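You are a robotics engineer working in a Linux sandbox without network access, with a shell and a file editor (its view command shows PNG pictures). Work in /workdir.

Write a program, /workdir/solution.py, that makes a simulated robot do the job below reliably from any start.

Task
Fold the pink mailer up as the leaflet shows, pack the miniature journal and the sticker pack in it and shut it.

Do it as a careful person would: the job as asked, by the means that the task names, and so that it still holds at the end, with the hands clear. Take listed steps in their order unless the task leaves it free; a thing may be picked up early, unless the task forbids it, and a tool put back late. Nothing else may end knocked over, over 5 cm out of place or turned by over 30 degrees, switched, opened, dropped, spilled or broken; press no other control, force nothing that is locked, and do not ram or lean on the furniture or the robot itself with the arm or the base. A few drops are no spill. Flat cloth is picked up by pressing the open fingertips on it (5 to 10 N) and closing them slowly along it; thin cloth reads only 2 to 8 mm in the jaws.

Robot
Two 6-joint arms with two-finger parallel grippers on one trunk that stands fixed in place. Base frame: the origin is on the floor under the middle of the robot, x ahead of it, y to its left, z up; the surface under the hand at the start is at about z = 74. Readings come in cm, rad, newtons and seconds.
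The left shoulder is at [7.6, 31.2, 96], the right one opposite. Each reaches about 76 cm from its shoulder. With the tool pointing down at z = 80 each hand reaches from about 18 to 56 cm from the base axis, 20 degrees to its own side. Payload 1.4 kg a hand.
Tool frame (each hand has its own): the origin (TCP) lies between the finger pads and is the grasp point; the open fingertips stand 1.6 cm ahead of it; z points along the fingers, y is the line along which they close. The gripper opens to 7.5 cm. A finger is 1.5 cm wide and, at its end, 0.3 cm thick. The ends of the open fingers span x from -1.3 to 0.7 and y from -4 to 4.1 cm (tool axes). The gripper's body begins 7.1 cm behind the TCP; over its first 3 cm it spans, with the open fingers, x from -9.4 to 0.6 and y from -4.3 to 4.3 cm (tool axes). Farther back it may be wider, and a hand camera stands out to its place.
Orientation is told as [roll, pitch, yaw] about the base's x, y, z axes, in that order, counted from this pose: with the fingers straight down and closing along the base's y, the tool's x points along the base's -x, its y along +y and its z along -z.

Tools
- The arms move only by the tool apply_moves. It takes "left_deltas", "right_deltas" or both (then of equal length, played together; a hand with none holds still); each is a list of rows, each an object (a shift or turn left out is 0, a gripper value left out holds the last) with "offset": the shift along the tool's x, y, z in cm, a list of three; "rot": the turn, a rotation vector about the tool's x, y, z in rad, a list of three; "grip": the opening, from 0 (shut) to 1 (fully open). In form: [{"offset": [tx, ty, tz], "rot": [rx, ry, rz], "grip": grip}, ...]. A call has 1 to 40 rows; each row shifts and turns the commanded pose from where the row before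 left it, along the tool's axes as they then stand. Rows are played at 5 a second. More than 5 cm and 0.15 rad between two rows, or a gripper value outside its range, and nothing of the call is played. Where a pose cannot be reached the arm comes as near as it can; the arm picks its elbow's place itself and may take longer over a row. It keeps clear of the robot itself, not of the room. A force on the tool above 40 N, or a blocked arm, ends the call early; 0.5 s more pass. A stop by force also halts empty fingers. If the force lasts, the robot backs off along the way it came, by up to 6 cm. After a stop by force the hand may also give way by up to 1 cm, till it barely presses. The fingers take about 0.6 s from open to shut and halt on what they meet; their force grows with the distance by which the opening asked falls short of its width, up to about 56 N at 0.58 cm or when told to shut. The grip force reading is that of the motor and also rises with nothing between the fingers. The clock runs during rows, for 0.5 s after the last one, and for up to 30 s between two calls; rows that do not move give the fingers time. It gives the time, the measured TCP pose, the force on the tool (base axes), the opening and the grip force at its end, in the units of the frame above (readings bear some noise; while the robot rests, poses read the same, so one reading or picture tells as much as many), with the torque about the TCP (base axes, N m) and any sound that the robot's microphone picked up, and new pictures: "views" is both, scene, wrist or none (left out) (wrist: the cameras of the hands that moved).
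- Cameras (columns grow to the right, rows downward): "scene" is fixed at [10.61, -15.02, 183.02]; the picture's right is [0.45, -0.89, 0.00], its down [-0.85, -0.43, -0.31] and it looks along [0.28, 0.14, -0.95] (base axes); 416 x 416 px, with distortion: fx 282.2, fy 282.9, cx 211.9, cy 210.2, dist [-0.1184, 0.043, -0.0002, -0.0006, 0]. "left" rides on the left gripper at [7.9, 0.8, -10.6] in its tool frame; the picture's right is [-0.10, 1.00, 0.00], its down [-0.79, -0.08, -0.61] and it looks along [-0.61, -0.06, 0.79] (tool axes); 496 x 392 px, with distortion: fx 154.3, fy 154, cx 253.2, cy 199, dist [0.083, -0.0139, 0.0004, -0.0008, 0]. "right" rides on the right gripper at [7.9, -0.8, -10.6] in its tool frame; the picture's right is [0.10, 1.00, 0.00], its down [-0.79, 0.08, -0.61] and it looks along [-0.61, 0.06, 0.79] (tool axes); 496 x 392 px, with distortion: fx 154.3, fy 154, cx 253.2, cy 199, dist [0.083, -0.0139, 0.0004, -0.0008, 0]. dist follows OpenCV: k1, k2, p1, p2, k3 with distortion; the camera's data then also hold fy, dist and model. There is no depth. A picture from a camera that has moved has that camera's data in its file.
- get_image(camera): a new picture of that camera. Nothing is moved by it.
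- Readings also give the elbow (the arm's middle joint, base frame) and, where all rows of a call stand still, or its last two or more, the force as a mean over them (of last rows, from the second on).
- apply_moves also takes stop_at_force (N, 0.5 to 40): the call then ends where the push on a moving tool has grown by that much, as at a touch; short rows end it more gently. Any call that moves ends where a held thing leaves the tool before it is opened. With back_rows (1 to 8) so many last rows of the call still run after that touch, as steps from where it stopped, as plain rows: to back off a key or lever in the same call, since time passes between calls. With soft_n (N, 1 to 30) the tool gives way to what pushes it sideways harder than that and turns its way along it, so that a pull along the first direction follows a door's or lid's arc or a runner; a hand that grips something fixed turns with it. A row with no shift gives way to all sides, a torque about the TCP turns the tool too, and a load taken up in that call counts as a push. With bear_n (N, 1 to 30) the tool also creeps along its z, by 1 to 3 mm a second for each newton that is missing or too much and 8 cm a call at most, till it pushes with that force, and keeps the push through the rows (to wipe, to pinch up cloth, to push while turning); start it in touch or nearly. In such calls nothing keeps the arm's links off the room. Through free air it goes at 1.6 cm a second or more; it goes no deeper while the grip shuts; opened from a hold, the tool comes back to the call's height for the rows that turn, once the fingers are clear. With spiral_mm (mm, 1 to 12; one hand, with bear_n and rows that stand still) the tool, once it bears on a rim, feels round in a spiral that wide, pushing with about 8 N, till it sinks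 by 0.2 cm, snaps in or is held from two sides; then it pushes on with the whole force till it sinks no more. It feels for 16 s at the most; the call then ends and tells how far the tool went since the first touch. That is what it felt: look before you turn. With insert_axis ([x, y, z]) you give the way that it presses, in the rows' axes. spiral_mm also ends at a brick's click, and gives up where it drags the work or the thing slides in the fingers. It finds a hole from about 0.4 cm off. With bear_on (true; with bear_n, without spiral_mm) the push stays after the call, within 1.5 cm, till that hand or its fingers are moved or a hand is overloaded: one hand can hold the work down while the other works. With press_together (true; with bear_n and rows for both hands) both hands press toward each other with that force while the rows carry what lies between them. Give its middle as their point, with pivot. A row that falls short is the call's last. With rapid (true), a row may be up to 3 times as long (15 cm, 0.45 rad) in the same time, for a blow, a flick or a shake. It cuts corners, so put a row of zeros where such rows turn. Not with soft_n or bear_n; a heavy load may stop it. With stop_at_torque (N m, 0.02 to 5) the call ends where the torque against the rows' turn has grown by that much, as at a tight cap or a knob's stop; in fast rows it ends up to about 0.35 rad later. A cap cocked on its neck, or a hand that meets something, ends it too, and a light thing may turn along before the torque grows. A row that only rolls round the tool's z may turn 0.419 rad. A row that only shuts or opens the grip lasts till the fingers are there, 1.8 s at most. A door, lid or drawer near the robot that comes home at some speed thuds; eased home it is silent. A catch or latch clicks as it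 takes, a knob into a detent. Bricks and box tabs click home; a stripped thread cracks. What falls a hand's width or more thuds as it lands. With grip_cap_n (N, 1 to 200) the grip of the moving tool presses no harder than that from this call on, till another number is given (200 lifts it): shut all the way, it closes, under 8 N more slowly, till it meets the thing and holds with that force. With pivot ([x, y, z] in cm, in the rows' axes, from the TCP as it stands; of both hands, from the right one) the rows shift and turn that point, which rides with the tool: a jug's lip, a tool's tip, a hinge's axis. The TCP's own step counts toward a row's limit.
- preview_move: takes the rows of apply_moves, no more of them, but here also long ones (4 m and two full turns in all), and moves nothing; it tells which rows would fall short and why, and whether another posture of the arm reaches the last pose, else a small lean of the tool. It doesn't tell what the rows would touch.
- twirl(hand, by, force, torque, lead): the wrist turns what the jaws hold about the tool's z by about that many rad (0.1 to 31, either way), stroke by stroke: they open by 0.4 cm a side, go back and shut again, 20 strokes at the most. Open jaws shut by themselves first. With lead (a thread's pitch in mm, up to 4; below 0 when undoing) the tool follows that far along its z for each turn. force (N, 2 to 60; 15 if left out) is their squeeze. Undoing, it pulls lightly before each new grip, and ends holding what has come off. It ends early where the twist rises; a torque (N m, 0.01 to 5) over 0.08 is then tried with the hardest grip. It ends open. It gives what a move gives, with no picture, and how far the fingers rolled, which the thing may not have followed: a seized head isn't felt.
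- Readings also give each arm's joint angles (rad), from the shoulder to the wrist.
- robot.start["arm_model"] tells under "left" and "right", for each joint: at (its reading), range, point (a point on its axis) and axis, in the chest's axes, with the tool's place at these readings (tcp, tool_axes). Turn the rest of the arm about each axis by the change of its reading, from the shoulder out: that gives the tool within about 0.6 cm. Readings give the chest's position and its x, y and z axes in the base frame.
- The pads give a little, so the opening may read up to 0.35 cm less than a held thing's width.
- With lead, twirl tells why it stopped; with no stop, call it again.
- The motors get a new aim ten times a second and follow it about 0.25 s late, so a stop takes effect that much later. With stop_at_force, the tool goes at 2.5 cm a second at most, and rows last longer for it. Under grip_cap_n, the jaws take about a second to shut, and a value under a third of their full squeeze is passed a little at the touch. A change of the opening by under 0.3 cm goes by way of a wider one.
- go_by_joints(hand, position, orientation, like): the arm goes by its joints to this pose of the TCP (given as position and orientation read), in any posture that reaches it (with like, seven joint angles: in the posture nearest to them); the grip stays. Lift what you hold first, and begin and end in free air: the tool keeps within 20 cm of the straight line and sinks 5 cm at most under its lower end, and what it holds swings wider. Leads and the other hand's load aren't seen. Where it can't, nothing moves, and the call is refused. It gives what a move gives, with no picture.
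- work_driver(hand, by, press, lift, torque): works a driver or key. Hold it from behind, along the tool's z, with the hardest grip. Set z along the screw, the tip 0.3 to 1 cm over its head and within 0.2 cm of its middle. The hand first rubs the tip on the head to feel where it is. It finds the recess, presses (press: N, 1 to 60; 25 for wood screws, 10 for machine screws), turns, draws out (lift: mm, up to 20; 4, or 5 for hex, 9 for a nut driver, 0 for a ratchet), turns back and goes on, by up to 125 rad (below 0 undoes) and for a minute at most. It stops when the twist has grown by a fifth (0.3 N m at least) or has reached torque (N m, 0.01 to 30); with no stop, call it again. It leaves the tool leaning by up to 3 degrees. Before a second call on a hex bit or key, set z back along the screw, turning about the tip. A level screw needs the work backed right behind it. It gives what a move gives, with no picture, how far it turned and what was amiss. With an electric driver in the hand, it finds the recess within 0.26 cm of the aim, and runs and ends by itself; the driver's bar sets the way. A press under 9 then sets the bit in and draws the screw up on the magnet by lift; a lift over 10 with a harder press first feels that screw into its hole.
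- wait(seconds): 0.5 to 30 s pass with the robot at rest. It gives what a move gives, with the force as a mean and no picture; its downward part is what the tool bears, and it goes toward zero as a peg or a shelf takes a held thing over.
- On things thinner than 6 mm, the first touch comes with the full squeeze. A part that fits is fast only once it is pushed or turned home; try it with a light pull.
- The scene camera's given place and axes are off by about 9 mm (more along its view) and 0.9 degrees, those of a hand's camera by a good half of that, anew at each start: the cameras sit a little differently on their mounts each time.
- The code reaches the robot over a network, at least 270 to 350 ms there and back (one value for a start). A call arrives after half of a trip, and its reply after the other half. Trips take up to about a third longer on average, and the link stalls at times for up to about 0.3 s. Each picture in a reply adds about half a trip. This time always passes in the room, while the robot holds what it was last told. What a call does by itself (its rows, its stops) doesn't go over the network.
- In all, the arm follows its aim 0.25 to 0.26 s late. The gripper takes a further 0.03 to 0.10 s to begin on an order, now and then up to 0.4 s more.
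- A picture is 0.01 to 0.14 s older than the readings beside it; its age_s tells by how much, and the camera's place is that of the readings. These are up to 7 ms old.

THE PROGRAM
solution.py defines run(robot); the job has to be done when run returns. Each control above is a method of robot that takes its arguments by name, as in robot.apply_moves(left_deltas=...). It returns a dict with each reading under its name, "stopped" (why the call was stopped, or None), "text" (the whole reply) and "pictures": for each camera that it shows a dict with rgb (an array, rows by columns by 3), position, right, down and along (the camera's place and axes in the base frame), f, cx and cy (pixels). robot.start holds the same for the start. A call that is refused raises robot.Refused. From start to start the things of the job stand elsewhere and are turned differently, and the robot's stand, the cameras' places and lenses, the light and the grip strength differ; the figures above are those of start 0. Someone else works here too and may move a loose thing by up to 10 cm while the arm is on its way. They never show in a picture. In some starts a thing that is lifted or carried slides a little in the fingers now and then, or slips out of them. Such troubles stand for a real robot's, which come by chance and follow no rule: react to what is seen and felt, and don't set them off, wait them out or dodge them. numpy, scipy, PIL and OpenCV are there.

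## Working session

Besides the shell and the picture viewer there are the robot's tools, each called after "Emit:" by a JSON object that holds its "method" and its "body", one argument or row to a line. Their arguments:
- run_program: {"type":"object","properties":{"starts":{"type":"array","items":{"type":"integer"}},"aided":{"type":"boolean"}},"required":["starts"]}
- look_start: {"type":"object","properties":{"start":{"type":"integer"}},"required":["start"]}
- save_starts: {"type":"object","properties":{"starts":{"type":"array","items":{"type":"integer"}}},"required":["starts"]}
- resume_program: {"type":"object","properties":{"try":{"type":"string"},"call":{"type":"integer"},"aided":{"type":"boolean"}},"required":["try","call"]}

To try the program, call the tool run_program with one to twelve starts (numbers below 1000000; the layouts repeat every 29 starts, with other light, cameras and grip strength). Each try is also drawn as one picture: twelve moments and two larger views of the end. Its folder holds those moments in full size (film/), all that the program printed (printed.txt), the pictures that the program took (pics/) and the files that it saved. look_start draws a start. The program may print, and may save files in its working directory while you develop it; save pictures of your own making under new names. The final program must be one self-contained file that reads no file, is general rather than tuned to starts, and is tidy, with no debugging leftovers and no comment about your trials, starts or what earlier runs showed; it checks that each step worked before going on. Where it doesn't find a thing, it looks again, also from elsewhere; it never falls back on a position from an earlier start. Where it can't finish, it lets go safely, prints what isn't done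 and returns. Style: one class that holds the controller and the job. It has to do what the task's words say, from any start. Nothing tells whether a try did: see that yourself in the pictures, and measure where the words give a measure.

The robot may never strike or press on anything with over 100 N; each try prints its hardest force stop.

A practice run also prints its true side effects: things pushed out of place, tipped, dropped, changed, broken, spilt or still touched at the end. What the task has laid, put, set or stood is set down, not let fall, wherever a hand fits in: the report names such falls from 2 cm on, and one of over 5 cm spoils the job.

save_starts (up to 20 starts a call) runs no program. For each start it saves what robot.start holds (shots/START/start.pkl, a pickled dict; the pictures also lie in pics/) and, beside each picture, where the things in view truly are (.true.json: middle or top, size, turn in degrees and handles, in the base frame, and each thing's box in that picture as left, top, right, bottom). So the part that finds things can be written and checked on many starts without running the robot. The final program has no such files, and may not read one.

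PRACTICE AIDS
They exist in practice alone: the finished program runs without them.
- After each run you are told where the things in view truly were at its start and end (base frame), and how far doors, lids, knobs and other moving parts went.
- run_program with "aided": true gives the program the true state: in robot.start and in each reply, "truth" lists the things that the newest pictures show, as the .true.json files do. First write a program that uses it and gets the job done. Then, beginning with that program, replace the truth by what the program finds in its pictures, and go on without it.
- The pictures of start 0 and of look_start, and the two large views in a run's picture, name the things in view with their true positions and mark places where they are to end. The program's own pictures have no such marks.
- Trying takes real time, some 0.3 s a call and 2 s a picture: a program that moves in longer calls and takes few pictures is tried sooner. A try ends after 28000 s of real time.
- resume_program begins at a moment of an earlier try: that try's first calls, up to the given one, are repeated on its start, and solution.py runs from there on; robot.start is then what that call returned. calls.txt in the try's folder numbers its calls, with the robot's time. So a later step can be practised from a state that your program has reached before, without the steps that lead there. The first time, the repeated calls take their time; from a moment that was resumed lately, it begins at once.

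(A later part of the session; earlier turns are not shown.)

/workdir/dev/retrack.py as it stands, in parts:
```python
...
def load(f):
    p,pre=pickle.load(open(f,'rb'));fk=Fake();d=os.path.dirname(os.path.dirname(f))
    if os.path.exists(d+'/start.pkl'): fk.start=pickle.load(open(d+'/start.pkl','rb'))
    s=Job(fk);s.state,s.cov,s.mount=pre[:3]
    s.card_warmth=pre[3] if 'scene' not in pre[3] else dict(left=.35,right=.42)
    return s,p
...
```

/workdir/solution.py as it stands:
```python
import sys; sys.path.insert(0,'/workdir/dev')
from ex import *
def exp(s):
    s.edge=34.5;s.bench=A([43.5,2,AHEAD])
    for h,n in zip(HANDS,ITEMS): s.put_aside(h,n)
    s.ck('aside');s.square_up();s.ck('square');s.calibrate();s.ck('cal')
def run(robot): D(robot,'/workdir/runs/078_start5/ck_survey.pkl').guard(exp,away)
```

Emit:
{"method": "resume_program", "body": {
  "try": "078_start5",
  "call": 43,
  "aided": true
}}

```text
start 5: the program ran to its end; ended at 295 s after 94 calls; force stops 0; side effects: none; picture: runs/079_start5/film.png
truly, at the start (base frame, cm): pink mailer middle [46.8, 11.4, 74.1], turned -126.0 degrees; miniature journal middle [48.4, 36.7, 74.9], turned 79.0 degrees; pink mailer inside top [47.2, 11.2, 74.3], turned -126.0 degrees; sticker pack middle [68.3, -16.5, 74.8], turned 175.0 degrees; pink mailer left front ear middle [46.8, 26.3, 74.1], turned to -0.0 degrees (shut 90.0, open 0.0); pink mailer right inner wall middle [35.6, -4.3, 74.1], turned to 0.0 degrees (shut 90.0, open 0.0); pink mailer front wall middle [39.7, 16.6, 74.1], turned to 0.0 degrees (shut 90.0, open 0.0)
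truly, at the end (base frame, cm): pink mailer middle [43.0, 2.2, 74.2], turned -93.0 degrees; miniature journal middle [46.4, 43.7, 74.9], turned 89.0 degrees; pink mailer inside top [43.4, 2.2, 74.3], turned -93.0 degrees; sticker pack middle [45.7, -42.3, 74.8], turned -90.0 degrees; pink mailer left inner wall middle [44.0, 21.5, 74.2], turned to 0.0 degrees (shut 90.0, open 0.0); pink mailer left front ear middle [34.9, 14.8, 74.2], turned to 0.0 degrees (shut 90.0, open 0.0); pink mailer left wall top middle [43.8, 18.3, 74.2], turned to 0.1 degrees (shut 90.0, open 0.0); pink mailer right inner wall middle [42.0, -17.0, 74.2], turned to 0.0 degrees (shut 90.0, open 0.0); pink mailer left outer wall middle [43.6, 15.0, 74.1], turned to -0.0 degrees (shut 90.0, open 0.0); pink mailer right wall top middle [42.2, -13.8, 74.2], turned to 0.0 degrees (shut 90.0, open 0.0); pink mailer right front ear middle [33.7, -9.4, 74.2], turned to 0.0 degrees (shut 90.0, open 0.0); pink mailer right outer wall middle [42.3, -10.5, 74.1], turned to -0.0 degrees (shut 90.0, open 0.0)
truly, parts that move: pink mailer left front ear turns from 90 (shut) to 0 (open) degrees: -0 at the start, -0 to -0 on the way, 0 at the end; pink mailer right inner wall turns from 90 (shut) to 0 (open) degrees: 0 at the start, 0 to 0 on the way, 0 at the end; pink mailer front wall turns from 90 (shut) to 0 (open) degrees: 0 at the start, 0 to 0 on the way, 0 at the end; pink mailer left outer wall turns from 90 (shut) to 0 (open) degrees: -0 at the start, -0 to 0.1 on the way, -0 at the end; pink mailer left wall top turns from 90 (shut) to 0 (open) degrees: 0 at the start, 0 to 0.1 on the way, 0.1 at the end; pink mailer left inner wall turns from 90 (shut) to 0 (open) degrees: 0 at the start,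 0 to 0 on the way, 0 at the end; pink mailer right front ear turns from 90 (shut) to 0 (open) degrees: -0 at the start, -0 to -0 on the way, 0 at the end; pink mailer right wall top turns from 90 (shut) to 0 (open) degrees: 0 at the start, 0 to 0 on the way, 0 at the end
```

```bash
cd /workdir; dev/L 'calibrate' | awk '/CK square/{f=1} !(f&&/track/)' | cut -c1-190
```

```text
/workdir/runs/079_start5
[0] BEGIN 06:11:53
[44] . seek_item:135 L(-18.1 -17.1 14.0) w0.00/40.3 | M(46.8 11.4 0.1 -126.0 0.0) J(48.4 36.7 0.9 79.0 0.0) P(68.3 -16.5 0.8 175.0 0.0)
[45] item seek_item:136 45 j ('(48.3 37.1 80.9)', 0.49) (48.4 36.7 79.0)
[46] . seek_item:135 L(-23.7 -21.0 14.0) w0.00/40.2 | 
[47] item seek_item:136 47 j ('(48.3 37.1 78.4)', 0.22) (48.4 36.7 79.0)
[48] . pick:182 L(-21.2 -14.3 5.7) e(0.1 -0.2 -0.3) w7.50/0.0 | 
[49] item pick:183 49 j ('(48.5 37.0 79.7)', 0.22) (48.4 36.7 79.0)
[50] . pick:191 L(-21.3 -13.9 2.9) w7.50/0.0 | 
[51] . pick:193 L(-21.3 -13.9 0.4) w7.50/0.1 | 
[52] . pick:194 L(-21.3 -13.9 0.3) w5.35/24.9 | 
[53] . put_aside:210 L(-21.2 -13.9 1.4) w5.35/24.4 | J(48.3 36.6 1.9 79.0 0.0)
[54] . put_aside:213 L(-25.9 -19.6 1.3) w5.35/24.7 | J(46.4 43.7 1.9 89.0 0.0)
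[55] . put_aside:214 L(-25.9 -19.6 0.3) w5.35/25.1 | J(46.4 43.7 0.9 89.0 0.0)
[56] . release:204 L(-26.4 -20.0 0.4) e(-0.5 -0.5 0.1) w7.45/0.1 | 
[57] . rise:278 L(-26.4 -20.0 8.1) e(-0.5 -0.5 0.1) w7.45/0.0 | 
[58] . seek_item:135 R(24.7 13.5 14.1) w0.00/39.6 | 
[59] item seek_item:136 59 s None (68.3 -16.5 175.0)
[60] . seek_item:135 R(39.9 24.0 14.0) w0.00/40.1 | 
[61] item seek_item:136 61 s ('(67.4 -16.3 171.3)', 0.41) (68.3 -16.5 175.0)
[62] . pull_item:170 R(11.2 32.6 6.3) w0.00/40.5 | 
[64] . pull_item:171 R(40.1 22.2 7.2) w0.00/40.3 | P(42.7 -33.9 0.8 176.0 0.0)
[65] . seek_item:135 R(40.9 21.1 14.0) w0.00/39.7 | 
[66] item seek_item:136 66 s ('(43.3 -34.0 175.7)', 0.1) (42.7 -33.9 176.0)
[67] . pick:182 R(39.6 22.9 5.9) w7.49/0.1 | 
[68] item pick:183 68 s ('(43.5 -33.8 175.9)', 0.07) (42.7 -33.9 176.0)
[69] . pick:191 R(39.5 23.1 3.0) w7.49/0.0 | 
[70] . pick:193 R(39.5 23.0 0.4) w7.49/0.1 | 
[71] . pick:194 R(39.5 23.0 0.3) w4.87/25.4 | 
[72] . put_aside:210 R(39.6 22.9 1.4) e(0.3 -0.2 -0.1) w4.87/24.9 | P(42.4 -33.9 1.8 175.0 0.0)
[73] . put_aside:213 R(44.4 30.4 1.5) w4.87/24.2 | P(45.6 -42.2 1.9 -91.0 1.0)
[74] . put_aside:214 R(44.5 30.5 0.4) w4.87/24.9 | P(45.7 -42.3 0.8 -90.0 1.0)
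[75] . release:204 R(45.0 30.9 0.5) e(0.8 0.6 0.2) w7.45/0.0 | 
[76] . rise:278 R(44.8 30.6 8.0) e(0.6 0.3 -0.0) w7.47/0.1 | 
[76] CK aside t 155.5 real 58 M(46.8 11.4 0.1 -126.0 0.0) J(46.4 43.7 0.9 89.0 0.0) P(45.7 -42.3 0.8 -90.0 0.0)
[77] . square_up:246 L(-8.0 -14.7 15.9) w0.00/40.7 R(16.6 2.7 15.9) w0.00/37.7 | 
[78] track track_blank:118 l 0.97 (47.3 11.6 -0.0 -125.5)  | 
[79] track track_blank:118 r 0.98 (47.4 11.5 0.0 -125.4)  | 
[80] . drag_blank:233 L(-10.5 -0.3 4.4) w0.00/39.5 R(10.3 6.4 4.6) w0.00/37.4 | 
[81] . drag_blank:234 L(-10.4 -0.3 0.6) f(-0 0 -6) w0.00/39.8 R(10.7 6.3 0.5) f(-0 -0 -5) w0.00/36.9 | 
[82] . drag_blank:238 L(1.0 -3.7 0.6) e(-0.7 0.3 0.3) f(3 -1 -6) w0.00/39.5 R(15.2 13.5 0.5) e(0.3 -0.1 0.1) f(-3 2 -6) w0.00/37.4 | M(43.4 3.5 0.1 -98.0 0.0)
[83] . drag_blank:239 L(1.3 -3.6 3.6) e(-0.3 0.3 0.2) w0.00/40.3 R(14.7 13.8 3.8) e(-0.2 0.2 0.4) w0.00/37.3 | 
[84] . square_up:246 L(-15.0 -3.2 16.3) w0.00/40.1 R(15.2 -3.5 15.9) w0.00/37.7 | 
[85] track track_blank:118 l 0.98 (43.9 3.6 -0.0 -97.6)  | 
[86] track track_blank:118 r 0.98 (43.9 3.6 -0.0 -97.7)  | 
[87] . drag_blank:233 L(-11.0 2.4 4.4) w0.00/40.3 R(11.0 3.8 4.4) w0.00/37.4 | 
[88] . drag_blank:234 L(-11.0 2.2 0.5) f(0 0 -6) w0.00/40.7 R(11.1 3.8 0.5) f(-0 -0 -5) w0.00/37.5 | 
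[89] . drag_blank:238 L(-9.8 0.8 0.6) f(1 -2 -6) w0.00/40.1 R(12.0 4.8 0.5) f(-1 3 -6) w0.00/37.3 | M(43.0 2.2 0.1 -93.0 0.0)
[90] . drag_blank:239 L(-9.3 1.0 3.6) e(0.2 0.3 0.2) w0.00/39.7 R(11.8 5.3 3.8) e(-0.3 0.2 0.4) w0.00/37.2 | 
[91] . square_up:246 L(-15.0 -3.5 16.0) w0.00/40.1 R(15.2 -3.3 16.0) w0.00/36.9 | 
[92] track track_blank:118 l 0.97 (43.5 2.4 -0.0 -92.5)  | 
[93] track track_blank:118 r 0.98 (43.5 2.4 -0.0 -92.5)  | 
[93] CK square t 190.3 real 99 M(43.0 2.2 0.2 -93.0 0.0) J(46.4 43.7 0.9 89.0 0.0) P(45.7 -42.3 0.8 -90.0 0.0)
[135] CK cal t 284.9 real 177 M(43.0 2.2 0.2 -93.0 0.0) J(46.4 43.7 0.9 89.0 0.0) P(45.7 -42.3 0.8 -90.0 0.0)
[136] . away:53 L(-30.2 -12.0 19.9) w0.00/40.4 R(35.8 -8.8 20.0) w0.00/37.6 | 
[137] . away:53 L(-38.7 -21.4 20.0) w0.00/40.3 R(45.2 -17.4 20.1) w0.00/37.2 | 
[137] END t 295.2 real 183 06:14:57
```

```bash
cd /workdir; python3 - <<'E'
import pickle,numpy as np
np.set_printoptions(precision=3,suppress=True)
C=pickle.load(open('runs/079_start5/calls.pkl','rb'))
for h,ns in (('left',(54,55,56,57)),('right',(73,74,75,76))):
  for n in ns:
    nm,k,o=C[n-44];print(n,o['time'],len(k[h+'_deltas']),k[h+'_deltas'][-1],o[h+'_position'],o[h+'_joint angles'],o[h+'_contact_force'])
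for c in ('078_start5/ck_survey','079_start5/ck_square','079_start5/ck_cal'):
    d=pickle.load(open(f'runs/{c}.pkl','rb'));print(d['servo']['left'].T,d['servo']['right'].T[1])
E
```

```text
54 100.6 8 {'offset': [0.03, 0.2, 0.03], 'rot': [-0.0, 0.0, -0.004], 'grip': 0.0} [46.32, 43.78, 76.67] [-0.295, 0.976, 0.0, 1.248, 0.923, 1.585, -0.279] [3.6, 0.3, -2.2]
55 102.2 4 {'offset': [0.09, -0.03, 0.29], 'rot': [0.001, 0.004, 0.0], 'grip': 0.0} [46.3, 43.77, 75.59] [-0.295, 0.995, 0.0, 1.26, 0.892, 1.585, -0.278] [-2.8, -2.1, 2.9]
56 103.7 2 {'offset': [-0.0, 0.0, 0.0], 'rot': [-0.0, 0.0, 0.0], 'grip': 1.0} [46.33, 44.41, 75.66] [-0.304, 0.995, 0.0, 1.255, 0.89, 1.6, -0.278] [-4.7, -2.4, 4.3]
57 106.1 7 {'offset': [-0.13, 0.05, -0.37], 'rot': [-0.002, -0.006, 0.0], 'grip': 1.0} [46.41, 44.43, 83.54] [-0.304, 0.883, 0.0, 1.138, 1.121, 1.6, -0.276] [1.9, 0.8, -3.8]
73 150.2 22 {'offset': [-0.24, -0.16, 0.0], 'rot': [0.0, -0.003, -0.038], 'grip': 0.0} [45.99, -42.12, 76.73] [-0.267, 0.967, 0.0, 1.267, 0.935, 1.574, -0.243] [-10.4, 2.8, 1.0]
74 151.8 4 {'offset': [0.3, 0.08, 0.41], 'rot': [-0.002, 0.01, 0.0], 'grip': 0.0} [46.07, -42.2, 75.59] [-0.267, 0.986, 0.0, 1.279, 0.899, 1.574, -0.257] [1.4, 0.2, 3.2]
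75 153.2 2 {'offset': [0.0, 0.0, -0.0], 'rot': [-0.0, -0.0, 0.0], 'grip': 1.0} [46.13, -42.8, 75.67] [-0.274, 0.984, 0.0, 1.278, 0.894, 1.59, -0.265] [1.6, -0.9, 5.9]
76 155.5 7 {'offset': [-0.12, -0.04, -0.37], 'rot': [0.002, -0.006, -0.0], 'grip': 1.0} [46.02, -42.52, 83.33] [-0.274, 0.873, 0.0, 1.169, 1.126, 1.578, -0.265] [0.2, -1.1, -4.0]
[[ 1.02   1.017  0.846  0.955  1.134  0.915]
 [ 0.     0.    -0.002  0.002  0.    -0.001]] [ 0.001 -0.001  0.     0.002  0.    -0.001]
[[ 0.995  1.021  0.845  0.933  1.17   0.852]
 [ 0.001 -0.    -0.002  0.003 -0.001 -0.001]] [ 0.001 -0.001 -0.001  0.002 -0.001 -0.   ]
[[ 0.955  1.029  0.841  0.921  1.206  0.797]
 [ 0.001 -0.    -0.001  0.004 -0.001 -0.002]] [ 0.002  0.    -0.002  0.004 -0.001  0.   ]
```

```bash
cd /workdir; tail -n +3 runs/064_start1/solution.py; grep -v "^\[.*\] [0-9( ].* at " runs/064_start1/log.txt | cut -c1-170 | sed -E "s/ (Lbe|Lfe|Lo|Lt|Li)=[0-9]+//g"| head -20; grep -E "TRUE|CK" runs/040_start1/log.txt | cut -c1-130;  grep -E "TRUE|CK" runs/050_start1/log.txt | cut -c1-150; grep -E "TRUE|CK" runs/051_start1/log.txt | cut -c1-150 | head -7; grep -E "TRUE|CK" runs/052_start1/log.txt | cut -c1-150 | head -5
```

```text
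def exp(s):
    h='left';o='right'
    hold=lambda w,f=0: s.on_wall(h,w,f,0,2.5,30)
    s.move(h,hold(5),hold(1.6));s.grip(h,0);s.move(h,hold(0,10));s.st(h);s.tr()
    s.move(o,s.stop(o,[18,-7,10],(30,5,30)),step=2.5);s.fold_ear(o,1);s.tr();s.ck('ear')
    s.move(h,hold(0,2),s.tipped(hold(0,2),h,6));s.tr()
    def under(): s.tr();s.move(h,hold(0,2),hold(0,14));s.tr()
    s.roll_side(o,under);s.ck('tent')
    s.say(s.seat_tabs(o));s.tr();s.ck('tray')
def run(robot): D(robot,'/workdir/runs/063_start1/ck_left.pkl').guard(exp)
[258]  TRUE ([41.6, -0.3, 74.2], -92.0, 0) F=90 B=88 lid=4 Lw=4 Rfe=84 Rw=7
[263]  TRUE ([41.6, -0.3, 74.1], -92.0, 0) B=88 lid=4 Lw=5 Rfe=84 Rbe=157 Rw=7
[264]  TRUE ([41.6, -0.3, 74.1], -92.0, 0) F=90 Lw=5 Rfe=84 Rbe=93 Rw=7
[264] CK ear t 698.4 real 40
[265]  TRUE ([41.4, 0.3, 74.7], -91.0, 3) F=90 B=88 Lw=5 Rfe=84 Rbe=93
[267]  TRUE ([41.4, 0.5, 74.7], -91.0, 3) F=90 B=88 lid=4 Lw=5 Rfe=84 Ro=5 Ri=3
[268]  TRUE ([41.6, 0.2, 74.1], -91.0, 0) F=90 B=88 Lw=5 Rfe=84 Rbe=93 Ro=11 Ri=7
[269]  TRUE ([41.6, 0.2, 74.1], -91.0, 0) F=90 Lw=5 Rfe=87 Rbe=93 Ro=55 Ri=6 Rw=7
[270]  TRUE ([42.3, 1.4, 74.1], -88.0, 0) F=90 B=88 Rfe=89 Rbe=93 Ro=79 Ri=-5 Rw=32
[271]  TRUE ([42.3, 1.4, 74.1], -88.0, 0) F=90 B=88 Lw=5 Rfe=90 Rbe=92 Ro=90 Ri=26
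[272]  TRUE ([42.3, 1.4, 74.1], -88.0, 0) F=90 B=88 Lw=5 Rfe=90 Rbe=90 Ro=89 Ri=95
[272] CK tent t 718.3 real 73
[274]  TRUE ([42.7, 1.1, 74.1], -87.0, 0) F=90 B=88 Lw=5 Rfe=90 Rbe=90 Ro=89 Ri=101
[275]  TRUE ([42.6, 1.1, 74.1], -87.0, 0) F=90 B=88 Lw=5 Rfe=90 Rbe=90 Ro=90 Ri=112
[276]  TRUE ([42.6, 1.1, 74.1], -87.0, 0) F=90 B=88 Lw=5 Rfe=90 Rbe=90 Ro=90 Ri=112
[277]  TRUE ([42.6, 1.0, 74.1], -87.0, 0) F=90 B=88 Lw=5 Rfe=90 Rbe=90 Ro=89 Ri=101
[278]  TRUE ([42.6, 1.0, 74.1], -87.0, 0) F=89 B=88 Lw=5 Rfe=90 Rbe=90 Ro=90 Ri=112
[279]  TRUE ([42.6, 1.0, 74.1], -87.0, 0) F=89 B=88 Lw=5 Rfe=90 Rbe=90 Ro=90 Ri=112
[280]  TRUE ([42.6, 1.0, 74.1], -87.0, 0) F=89 B=88 Lw=5 Rfe=90 Rbe=90 Ro=89 Ri=102
[281]  TRUE ([42.6, 1.0, 74.1], -87.0, 0) F=89 B=87 Lw=5 Rfe=90 Rbe=90 Ro=90 Ri=110
[106]  TRUE ([37.6, -0.7, 74.1], -84.0, 0) Lo=9 Lt=21 Li=3
[110]  TRUE ([36.3, -0.1, 77.2], -81.0, 32) F=32 Lo=15 Lt=18 Ro=4
[111]  TRUE ([37.5, -0.1, 74.9], -83.0, 8) F=8 Lo=13 Lt=19 Li=2 Ro=2
[112]  TRUE ([37.5, -0.1, 74.8], -83.0, 7) F=7 Lo=2 Lt=17 Li=1 Ro=2
[112] CK cranked t 259.8 real 25
[115] lid TRUE ([37.6, -0.1, 74.8], -83.0, 7) F=7 Ro=2
[117]  TRUE ([37.6, -0.1, 74.9], -83.0, 8) F=8 Lw=34 Ro=2
[118]  TRUE ([37.8, 0.5, 74.9], -83.0, 5) F=9 B=1 lid=2 Lw=32 Rfe=1 Ro=2
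[120]  TRUE ([37.9, 0.7, 74.3], -83.0, 1) F=9 B=9 lid=-1 Lw=34 Rfe=1 Ro=1
[120] CK under t 273.6 real 40
[121]  TRUE ([37.8, 0.8, 74.4], -82.0, 3) F=9 B=13 lid=-1 Lw=34 Rfe=1 Ro=1
[122]  TRUE ([37.7, 0.9, 74.7], -82.0, 5) F=9 B=23 Lo=2 Lw=35 Rfe=1 Ro=2
[123]  TRUE ([37.4, 1.0, 75.0], -81.0, 8) F=10 B=33 Lo=2 Lw=35 Rfe=1 Ro=2
[124]  TRUE ([37.0, 1.1, 75.0], -79.0, 8) F=10 B=46 lid=-2 Lo=2 Lw=34 Rfe=1 Ro=2
[125]  TRUE ([36.6, 1.3, 74.7], -76.0, 6) F=10 B=60 lid=-2 Lo=2 Lw=33 Rfe=1 Ro=2
[126]  TRUE ([36.0, 1.5, 74.3], -73.0, 1) F=10 B=77 lid=-2 Lo=2 Lw=30 Rfe=1 Ro=2
[127] b95 TRUE ([36.0, 1.5, 74.3], -73.0, 1) F=10 B=78 lid=-2 Lo=2 Lw=30 Rfe=1 Ro=2
[129]  TRUE ([37.4, 0.9, 74.1], -80.0, 0) F=10 B=33 Li=1 Lw=18 Rfe=1
[131] bhalf TRUE ([37.4, 0.9, 74.1], -80.0, 0) F=10 B=33 Li=1 Lw=18 Rfe=1
[131] CK half t 291.3 real 65
[170] b TRUE ([37.3, 0.6, 74.2], -80.0, 0) F=84 lid=17 Lbe=-9 Lw=18 Rbe=-9
[173]  TRUE ([37.3, 0.6, 74.2], -80.0, 0) Lt=16 Lw=18
[173] CK back t 433.2 real 30
[178]  TRUE ([37.1, 0.7, 74.2], -80.0, 0) F=91 B=80 Lt=16
[182]  TRUE ([37.1, 0.7, 74.2], -80.0, 0) F=91 B=80 Lt=16 Rfe=84
[191]  TRUE ([37.5, 1.4, 74.1], -77.0, 0) Lt=16 Lw=18 Rfe=77 Rbe=74 Rw=8
[191] CK earsright t 495.4 real 86
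[196]  TRUE ([37.5, 1.2, 74.1], -77.0, 0) F=90 B=70 Lt=16 Lw=18 Rfe=77 Rbe=73
[200]  TRUE ([37.5, 1.2, 74.1], -77.0, 0) F=90 B=70 Lfe=83 Lt=16 Lw=18 Rfe=77 Rbe=73
[205]  TRUE ([37.6, 1.1, 74.1], -77.0, 0) F=90 B=71 Lfe=83 Lbe=77 Lt=16 Lw=64 Rfe=77 Rbe=73
[205] CK earsleft t 547.6 real 130
[197]  TRUE ([40.8, 0.0, 74.1], -90.0, 0) F=90 B=70 Lt=16 Rfe=77 Rbe=73 Rw=8
[201]  TRUE ([40.8, 0.0, 74.1], -91.0, 0) F=90 B=70 Lfe=138 Lt=16 Lw=18 Rfe=77 Rbe=73
[202]  TRUE ([40.8, 0.0, 74.1], -91.0, 0) F=90 B=70 Lfe=81 Lt=16 Lw=18 Rfe=77 Rbe=73
[206]  TRUE ([40.8, 0.0, 74.2], -91.0, 0) F=90 B=61 lid=6 Lfe=81 Lbe=129 Lt=16 Lw=18 Rfe=77 Rbe=73
[207]  TRUE ([40.8, 0.0, 74.1], -91.0, 0) F=90 B=63 Lfe=81 Lbe=75 Lt=16 Lw=18 Rfe=77 Rbe=73
[207] CK ears t 550.6 real 48
[210]  TRUE ([40.9, 0.0, 74.1], -91.0, 0) F=90 B=63 Lfe=81 Lbe=75 Lo=8 Lt=22 Li=5 Rfe=77 Rbe=73
[209]  TRUE ([40.8, 0.0, 74.2], -91.0, 0) F=90 B=88 lid=6 Lfe=81 Lbe=75 Lw=18 Rfe=77 Rbe=73 Rw=8
[210]  TRUE ([40.9, 0.0, 74.2], -91.0, 0) F=90 B=83 Lfe=81 Lbe=75 Lt=16 Lw=18 Rfe=77 Rbe=73
[210] CK stood t 560.4 real 11
[212]  TRUE ([40.9, 0.0, 74.2], -91.0, 0) F=90 B=83 Lfe=81 Lbe=75 Lo=7 Lt=22 Li=4 Rfe=77 Rbe=73
[213]  TRUE ([40.9, 0.0, 74.1], -91.0, 0) F=90 B=83 Lfe=81 Lbe=75 Lo=18 Lt=29 Li=6 Lw=18 Rfe=77 Rbe=73
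```

```bash
cd /workdir; tail -n 14 runs/039_start1/log.txt | cut -c1-170; tail -n +3 runs/034_start1/solution.py | cut -c1-200 | head -5; grep -E "TRUE|CK" runs/042_start1/log.txt | cut -c1-100 | head -12
```

```text
[132] 110 l at [-7.1   0.99 12.14] err [-0.1  -1.12 -0.31] felt [ 1.   0.3 -0.8] w 0.0 43.4
[132]  TRUE ([36.8, -2.2, 74.1], -87.0, 0) F=12 Lt=16 Li=1
[133] 125 l at [-7.2  -1.15  9.19] err [-0.2  -1.2  -0.39] felt [ 0.8  0.2 -1. ] w 0.0 43.5
[133]  TRUE ([36.8, -2.2, 74.1], -87.0, 0) F=12 Lt=16 Li=1
[134] 140 l at [-7.47 -2.16  5.85] err [-0.47 -1.31 -0.72] felt [ 0.7  0.  -1. ] w 0.0 43.9
[134]  TRUE ([36.8, -2.2, 74.1], -87.0, 0) F=12 Lt=16 Li=1
[135] 152 l at [-7.8  -2.24  3.28] err [-0.8  -1.44 -1.07] felt [ 1.   0.1 -1.2] w 0.0 43.9
[135]  TRUE ([36.8, -2.2, 74.1], -87.0, 0) F=12 Lt=16 Li=1
[136] 160 l at [-7.87 -1.75  1.83] err [-0.87 -1.32 -1.22] felt [ 0.5  0.1 -1. ] w 0.0 43.6
[136]  TRUE ([36.8, -2.1, 74.1], -87.0, 0) F=12 Lt=16 Li=1
[138] bover TRUE ([36.8, -2.1, 74.1], -87.0, 0) F=12 Lt=16 Li=1
[142] back TRUE ([36.8, -2.1, 74.2], -87.0, 0) F=12 Lt=16 Li=1 Lw=39
[142] CK back t 323.3 real 105
[142] END t 323.3 real 105
def exp(s):
    h='left'
    def rd():
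        p,R=s.in_box(s.where(h));p=p+R[:,1]*s.width(h)/2;return f"{-p[0]-22.15:.2f} {p[2]:.2f} ff {s.now['left_finger_force']} |"
    for lean_,f,y in ((4,3,0),(4,2,0),(0,3,0),(-4,3,0),(8,3,0),(4,4.5,0),(4,3,0),(0,4.5,0),(4,6,0),(0,6,0)):
[136]  TRUE ([37.4, 0.9, 74.1], -80.0, 0) F=9 B=32 Lo=1 Lt=16 Rfe=1
[138]  TRUE ([37.4, 0.9, 74.1], -80.0, 0) F=29 B=32 Lo=1 Lt=16 Rfe=1
[139]  TRUE ([37.4, 0.9, 74.1], -80.0, 0) F=47 B=32 Lo=1 Lt=16 Rfe=1
[140]  TRUE ([37.4, 0.9, 74.1], -80.0, 0) F=77 B=32 Lo=1 Lt=16 Rfe=1
[141]  TRUE ([37.4, 0.9, 74.1], -80.0, 0) F=104 B=32 Lo=1 Lt=16 Rfe=1
[142]  TRUE ([37.4, 0.9, 74.1], -80.0, 0) F=49 B=32 Lo=1 Lt=16 Li=1 Rfe=1
[143]  TRUE ([37.4, 0.9, 74.1], -80.0, 0) F=49 B=32 Lo=1 Lt=16 Li=1 Rfe=1
[144]  TRUE ([37.4, 0.9, 74.1], -80.0, 0) F=49 B=32 Lo=1 Lt=16 Li=1 Rfe=1
[145] fover TRUE ([37.4, 0.9, 74.1], -80.0, 0) F=49 B=32 Lo=1 Lt=16 Li=1 Rfe=1
[148]  TRUE ([37.3, 0.7, 74.1], -80.0, 0) F=49 B=32 Lo=1 Lw=18 Rfe=1
[148] CK front t 326.7 real 23
[152]  TRUE ([37.3, 0.7, 74.2], -80.0, 0) F=49 B=38 Lo=1 Lw=20 Rfe=1
```

```bash
cd /workdir && wc -l dev/*.py && cat dev/core.py
```

```text
    19 dev/an1.py
    16 dev/an2.py
     7 dev/an3.py
     8 dev/an4.py
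    47 dev/cal1.py
    27 dev/cal2.py
    43 dev/cal3.py
   703 dev/core.py
    94 dev/dbg.py
    53 dev/ex.py
    20 dev/fing.py
    33 dev/fing2.py
    22 dev/geom.py
   542 dev/job.py
    65 dev/lib0.py
    15 dev/lint.py
    16 dev/mont.py
    41 dev/mosaic.py
    62 dev/off.py
    60 dev/plan.py
    20 dev/rebuild.py
    25 dev/retrack.py
     9 dev/showmos.py
    11 dev/summ.py
    12 dev/tops.py
  1970 total
"""Folds the pink roll-end mailer, packs the journal and the sticker pack, and shuts it.

Lengths are in cm. The mailer's frame has its origin on the table under the middle of the
floor panel, x towards its right wall, y towards its lid and z up. A hand's pose is the
pair (place of the shut fingertips, rotation of the tool).
"""
import re
from collections import namedtuple

import cv2
import numpy as np
from scipy.optimize import least_squares
from scipy.spatial.transform import Rotation

HANDS = ("left", "right")
JOINTS = [0, 1, 3, 4, 5, 6]
READY = [0.3, 0.6, 1.6, 0.6, 1.57, 0]
TIP = np.array([0.1, 0.0, 1.6])
FULL_OPENING = 7.5
FINGER_OUTLINE = np.array([[0.65, 0.165, 1.6], [0.69, 0.627, -1.07], [0.76, 2.24, -5.0]]) - TIP
JOINT_DRAG = np.array([0.0065, 0.006, 0.005, 0.014, 0.014, 0.016])
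JOINT_DRAG_PER_LOAD = np.array([0, 0.0021, 0.003, 0.005, 0, 0])
JOINT_BIAS_PER_LOAD = np.array([0, -0.0003, -0.00055, -0.006, -0.01, 0])
JOINT_SCATTER = np.array([0.003, 0.006, 0.005, 0.009, 0.007, 0.008])
JOINT_STIFFNESS = np.array([80, 80, 80, 10, 10, 10])
JOINT_LAG = np.array([0, 0, 0, 0.5, 0.5, 0.5])
CARD = 0.17
AHEAD = -np.pi / 2
ITEMS = {"journal": np.array([5.4, 7.8, 1.8]), "sticker pack": np.array([5.0, 7.0, 1.6])}
CELL = 0.25
WIDE = (24, 12, 7, 4, 3)
TABLE = np.stack(np.meshgrid(np.arange(0, 92, CELL), np.arange(-72, 72, CELL), indexing="ij"), -1)

# A waypoint: the fingertips' place, the tool's rotation, the opening, and the force to exert there.
Stop = namedtuple("Stop", "place axes opening force", defaults=(None, np.zeros(3)))

# An arm's error terms: joint zeros, sag, play, and a small twist at each joint and at the tool.
ARM_PRIOR = np.r_[[0] * 6, 0, 0, 0, 0.008, 0.015, 0, -0.002, -0.001, -0.001, -0.002, -0.003, -0.004, [0] * 42]
ARM_SPREAD = np.r_[0.012, 0.015, 0.015, 0.04, 0.04, 0.04, 0, 0.002, 0.002, 0.008, 0.008, 0, [0.0015] * 3, [0.0025] * 3,
                   ([0.1] * 3 + [0.004] * 3) * 6, [0.25] * 3, [0.01] * 3]
ARM = {"left": slice(0, 60), "right": slice(60, 120)}
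BOX, FOLDS, SLACK = slice(120, 126), slice(126, 142), slice(142, 148)
PLACING = [120, 121, 125]


def blank_panels():
    """The die-cut: each panel's parent, hinge point, hinge axis and outline when flat."""
    def both(half):
        return half + [(-x, y) for x, y in half[::-1]]

    def mirrored(points, sx, sy=1):
        return [(sx * x, sy * y) for x, y in points][::sx * sy]

    ear = [(9.48, 6.2), (14.65, 6.2), (15.03, 6.6), (15.03, 10.05), (12.6, 11.4), (9.48, 11.62)]
    outer = [(9.82, -5.95), (15.72, -6.03), (15.72, 6.03), (9.82, 5.95)]
    top = [(15.72, -5.62), (16.4, -5.62), (16.4, 5.62), (15.72, 5.62)]
    inner = [(16.4, -5.6), (22.15, -5.33), (22.15, -4.2), (22.45, -4.0), (22.45, -2.2), (22.15, -2.0),
             (22.15, 2.0), (22.45, 2.2), (22.45, 4.0), (22.15, 4.2), (22.15, 5.33), (16.4, 5.6)]
    wing = [(8.7, 12.1), (9.6, 12.2), (10.5, 12.65), (11.5, 13.55), (12.6, 15.0), (13.8, 16.95), (13.8, 20.95),
            (8.7, 22.7)]
    panels = {
        "floor": (None, (0, 0), (1, 0), both([(9.82, -5.9), (9.82, 5.9)])),
        "front": ("floor", (0, -5.9), (-1, 0),
                  both([(0.45, -10.8), (0.9, -11.15), (1.12, -11.8), (9.48, -11.8), (9.48, -5.9)])),
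        "back": ("floor", (0, 5.9), (1, 0), both([(9.48, 5.9), (9.48, 11.8)])),
        "lid": ("back", (0, 11.8), (1, 0), both([(8.7, 11.8), (8.7, 23.25)])),
        "tuck": ("lid", (0, 23.25), (1, 0), both([(8.33, 23.25), (8.33, 27.0), (8.0, 27.95), (7.35, 28.55), (6.4, 28.8)])),
    }
    for side, s in (("left", -1), ("right", 1)):
        panels[side + " front ear"] = ("front", (s * 9.48, 0), (0, -s), mirrored(ear, s, -1))
        panels[side + " back ear"] = ("back", (s * 9.48, 0), (0, -s), mirrored(ear, s))
        panels[side + " outer"] = ("floor", (s * 9.82, 0), (0, -s), mirrored(outer, s))
        panels[side + " top"] = (side + " outer", (s * 15.72, 0), (0, -s), mirrored(top, s))
        panels[side + " inner"] = (side + " top", (s * 16.4, 0), (0, -s), mirrored(inner, s))
        panels[side + " wing"] = ("lid", (s * 8.7, 0), (0, -s), mirrored(wing, s))
    return {name: (parent, np.array([*point, 0.1]), np.array([*axis, 0.0]), np.array(outline))
            for name, (parent, point, axis, outline) in panels.items()}


PANELS = blank_panels()
NAMES = list(PANELS)


def turn(vector):
    return cv2.Rodrigues(np.asarray(vector, float))[0]


def turn_of(matrix):
    return Rotation.from_matrix(matrix).as_rotvec()


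def unit(v):
    v = np.asarray(v, float)
    return v / (np.linalg.norm(v, axis=-1, keepdims=True) + 1e-12)


def tool_axes(fingers, camera_side):
    """The tool's rotation with its fingers along one direction and its camera towards another."""
    z = unit(fingers)
    y = unit(np.cross(z, camera_side))
    return np.column_stack([np.cross(y, z), y, z])


def project(picture, camera, points):
    """Pixels of points for a camera pose (place, rotation), and which of them are in the picture."""
    local = (points - camera[0]) @ camera[1]
    depth = np.maximum(local[..., 2], 0.3)
    x, y = local[..., 0] / depth, local[..., 1] / depth
    seen = (local[..., 2] > 1) & (x * x + y * y < 3.6)
    r2 = np.minimum(x * x + y * y, 3.6)
    k1, k2, p1, p2, k3 = picture.get("dist", np.zeros(5))
    radial = 1 + r2 * (k1 + r2 * (k2 + r2 * k3))
    u = picture["f"] * (x * radial + 2 * p1 * x * y + p2 * (r2 + 2 * x * x)) + picture["cx"]
    v = picture.get("fy", picture["f"]) * (y * radial + p1 * (r2 + 2 * y * y) + 2 * p2 * x * y) + picture["cy"]
    rows, columns = picture["rgb"].shape[:2]
    return np.stack([u, v], -1), seen & (u > 3) & (v > 3) & (u < columns - 4) & (v < rows - 4)


def sample(image, pixels):
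    grid = np.atleast_3d(pixels.reshape(-1, pixels.shape[-2], 2)).astype(np.float32)
    values = cv2.remap(np.asarray(image, np.float32), grid, None, cv2.INTER_LINEAR, borderMode=cv2.BORDER_REPLICATE)
    return values.reshape(pixels.shape[:-1] + image.shape[2:])


def chroma(rgb):
    """How magenta colours are, which warm or cool light leaves alone, and how warm they are."""
    red, green, blue = np.moveaxis(np.log(np.asarray(rgb, np.float32) + 4), -1, 0)
    return red + blue - 2 * green, red - blue


class Trouble(Exception):
    """A step that did not work."""


class Core:
    def __init__(self, robot):
        self.robot = robot
        self.now = robot.start
        self.chain = {hand: self.read_chain(hand) for hand in HANDS}
        self.state = np.r_[ARM_PRIOR, ARM_PRIOR, 42, 0, 74, 0, 0, -np.pi / 2, np.zeros(22)]
        self.cov = np.diag(np.r_[ARM_SPREAD, ARM_SPREAD, 3, 3, 0.5, 0.002, 0.002, 0.2, np.zeros(22)] ** 2)
        self.aim = {hand: self.joints(hand) for hand in HANDS}
        self.sent = {hand: self.forward(hand, self.aim[hand])[:2] for hand in HANDS}
        self.heading = {hand: np.zeros(6) for hand in HANDS}
        self.trim = {hand: np.zeros(6) for hand in HANDS}
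        self.force = {hand: np.zeros(3) for hand in HANDS}
        self.behind = {hand: False for hand in HANDS}
        self.servo = {hand: np.tile([1.0, 0], (6, 1)) for hand in HANDS}
        self.servo_cov = {hand: np.tile(np.diag([0.15, 0.004]) ** 2, (6, 1, 1)) for hand in HANDS}
        self.opening = {hand: FULL_OPENING for hand in HANDS}
        self.card_warmth = {hand: 0.3 for hand in HANDS}
        self.told_mount = {hand: self.given_mount(hand) for hand in HANDS}
        self.mount = dict(self.told_mount)
        self.sounds, self.carrying, self.travel = [], False, 14
        self.items, self.room, self.edge, self.bench = {}, np.full(TABLE.shape[:2], 99.0), 20, np.array([40, 0, AHEAD])
        self.build_blank()

    # ---------------------------------------------------------------- arm model

    def read_chain(self, hand):
        model, chest = self.robot.start["arm_model"][hand], np.array(self.now["chest position"])
        axes = Rotation.from_matrix(np.array(model["tool_axes"]).T).as_matrix()
        return dict(at=np.array(model["at"])[JOINTS], range=np.array(model["range"])[JOINTS],
                    point=np.array(model["point"])[JOINTS] + chest, axis=unit(np.array(model["axis"])[JOINTS]),
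                    tip=np.array(model["tcp"]) + chest + axes @ TIP, axes=axes)

    def forward(self, hand, q, twists=None):
        """Fingertip place, tool rotation, Jacobian and link frames at joint angles q."""
        chain = self.chain[hand]
        R, t, frames = np.eye(3), np.zeros(3), []
        for i, point in enumerate([*chain["point"], chain["tip"]]):
            step = turn(chain["axis"][i] * (q[i] - chain["at"][i])) if i < 6 else np.eye(3)
            frames.append((R @ point + t, R))
            if twists is not None:
                step, t = turn(twists[i, 3:]) @ step, t + R @ twists[i, :3]
            t, R = t + R @ (point - step @ point), R @ step
        tip = R @ chain["tip"] + t
        axes = np.array([frame[1] @ axis for frame, axis in zip(frames, chain["axis"])])
        levers = tip - np.array([frame[0] for frame in frames[:6]])
        return tip, R @ chain["axes"], np.vstack([np.cross(axes, levers).T, axes.T]), frames

    def gravity(self, hand, q):
        """The torque (N m) that the links' weight puts on each joint."""
        tip, R, jacobian, frames = self.forward(hand, q)
        at = np.array([frame[0] for frame in frames[:6]])
        masses = np.array([0, 1.47, 0.98, 0.47, 0.4, 0.6])
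        middles = np.array([at[0], (at[1] + at[2]) / 2, (at[2] + at[3]) / 2, 0.3 * at[3] + 0.7 * at[4], at[5],
                            tip + R @ [-4.5, 0, -11.6]])
        moments = np.cumsum((masses[:, None] * middles)[::-1], 0)[::-1] - np.cumsum(masses[::-1])[::-1, None] * at
        return (np.cross(moments, [0, 0, -0.0981]) * jacobian[3:].T).sum(1)

    def true_forward(self, hand, q, terms=None, heading=None):
        """As forward, but where the hand truly is when the motors read q."""
        terms = self.state[ARM[hand]] if terms is None else terms
        heading = self.heading[hand] if heading is None else heading
        bent = q + terms[:6] + terms[6:12] * self.gravity(hand, q) + terms[12:18] * heading
        return self.forward(hand, bent, terms[18:].reshape(7, 6))

    def solve(self, hand, pose, q, twists=None):
        q = np.array(q, float)
        for _ in range(40):
            tip, R, jacobian, _ = self.forward(hand, q, twists)
            miss = np.r_[pose[0] - tip, 20 * turn_of(pose[1] @ R.T)]
            if np.abs(miss).max() < 0.003:
                return q
            jacobian[3:] *= 20
            step = np.linalg.solve(jacobian.T @ jacobian + 0.02 * np.eye(6), jacobian.T @ miss)
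            q += step / max(1, np.abs(step).max() / 0.4)
        return None

    def inverse(self, hand, pose, q=None):
        """Motor angles that truly bring the hand to a pose, or None where it is out of reach."""
        terms, limits = self.state[ARM[hand]], self.chain[hand]["range"]
        q = self.solve(hand, pose, self.aim[hand] if q is None else q, terms[18:].reshape(7, 6))
        if q is None:
            return None
        q = q - terms[:6] - terms[6:12] * self.gravity(hand, q)
        return q if np.all((q > limits[:, 0] + 0.06) & (q < limits[:, 1] - 0.06)) else None

    def read_pose(self, hand):
        R = Rotation.from_euler("xyz", self.now[hand + "_orientation"]).as_matrix() @ np.diag([-1.0, 1, -1])
        return np.array(self.now[hand + "_position"]) + R @ TIP, R

    def joints(self, hand):
        return np.array(self.now[hand + "_joint angles"])[JOINTS]

    def where(self, hand):
        return self.true_forward(hand, self.joints(hand))[:2]

    def aimed(self, hand):
        return self.true_forward(hand, self.aim[hand], heading=np.zeros(6))[:2]

    def width(self, hand):
        return self.now[hand + "_width"]

    # ---------------------------------------------------------------- motion

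    def play(self, tracks, **options):
        """Plays rows of (motor angles, opening, force) for one or both hands."""
        count, done = max(map(len, tracks.values())), 0
        while done < count or any(self.behind[hand] for hand in tracks):
            rows, first = {hand + "_deltas": [] for hand in tracks}, done
            for _ in range(40):
                if done < count or any(self.behind[hand] for hand in tracks):
                    for hand, track in tracks.items():
                        this, following = track[min(done, len(track) - 1)], track[min(done + 1, len(track) - 1)]
                        rows[hand + "_deltas"].append(self.row(hand, this[0] + JOINT_LAG * (following[0] - this[0]), *this[1:]))
                    done += 1
            self.now = self.robot.apply_moves(**rows, **options)
            self.sounds += re.findall("click|thud", str(self.now.get("heard")))
            reason = self.now["stopped"] or "".join(f"{key}: {value}" for key, value in self.now.items() if "out of reach" in key)
            if reason:
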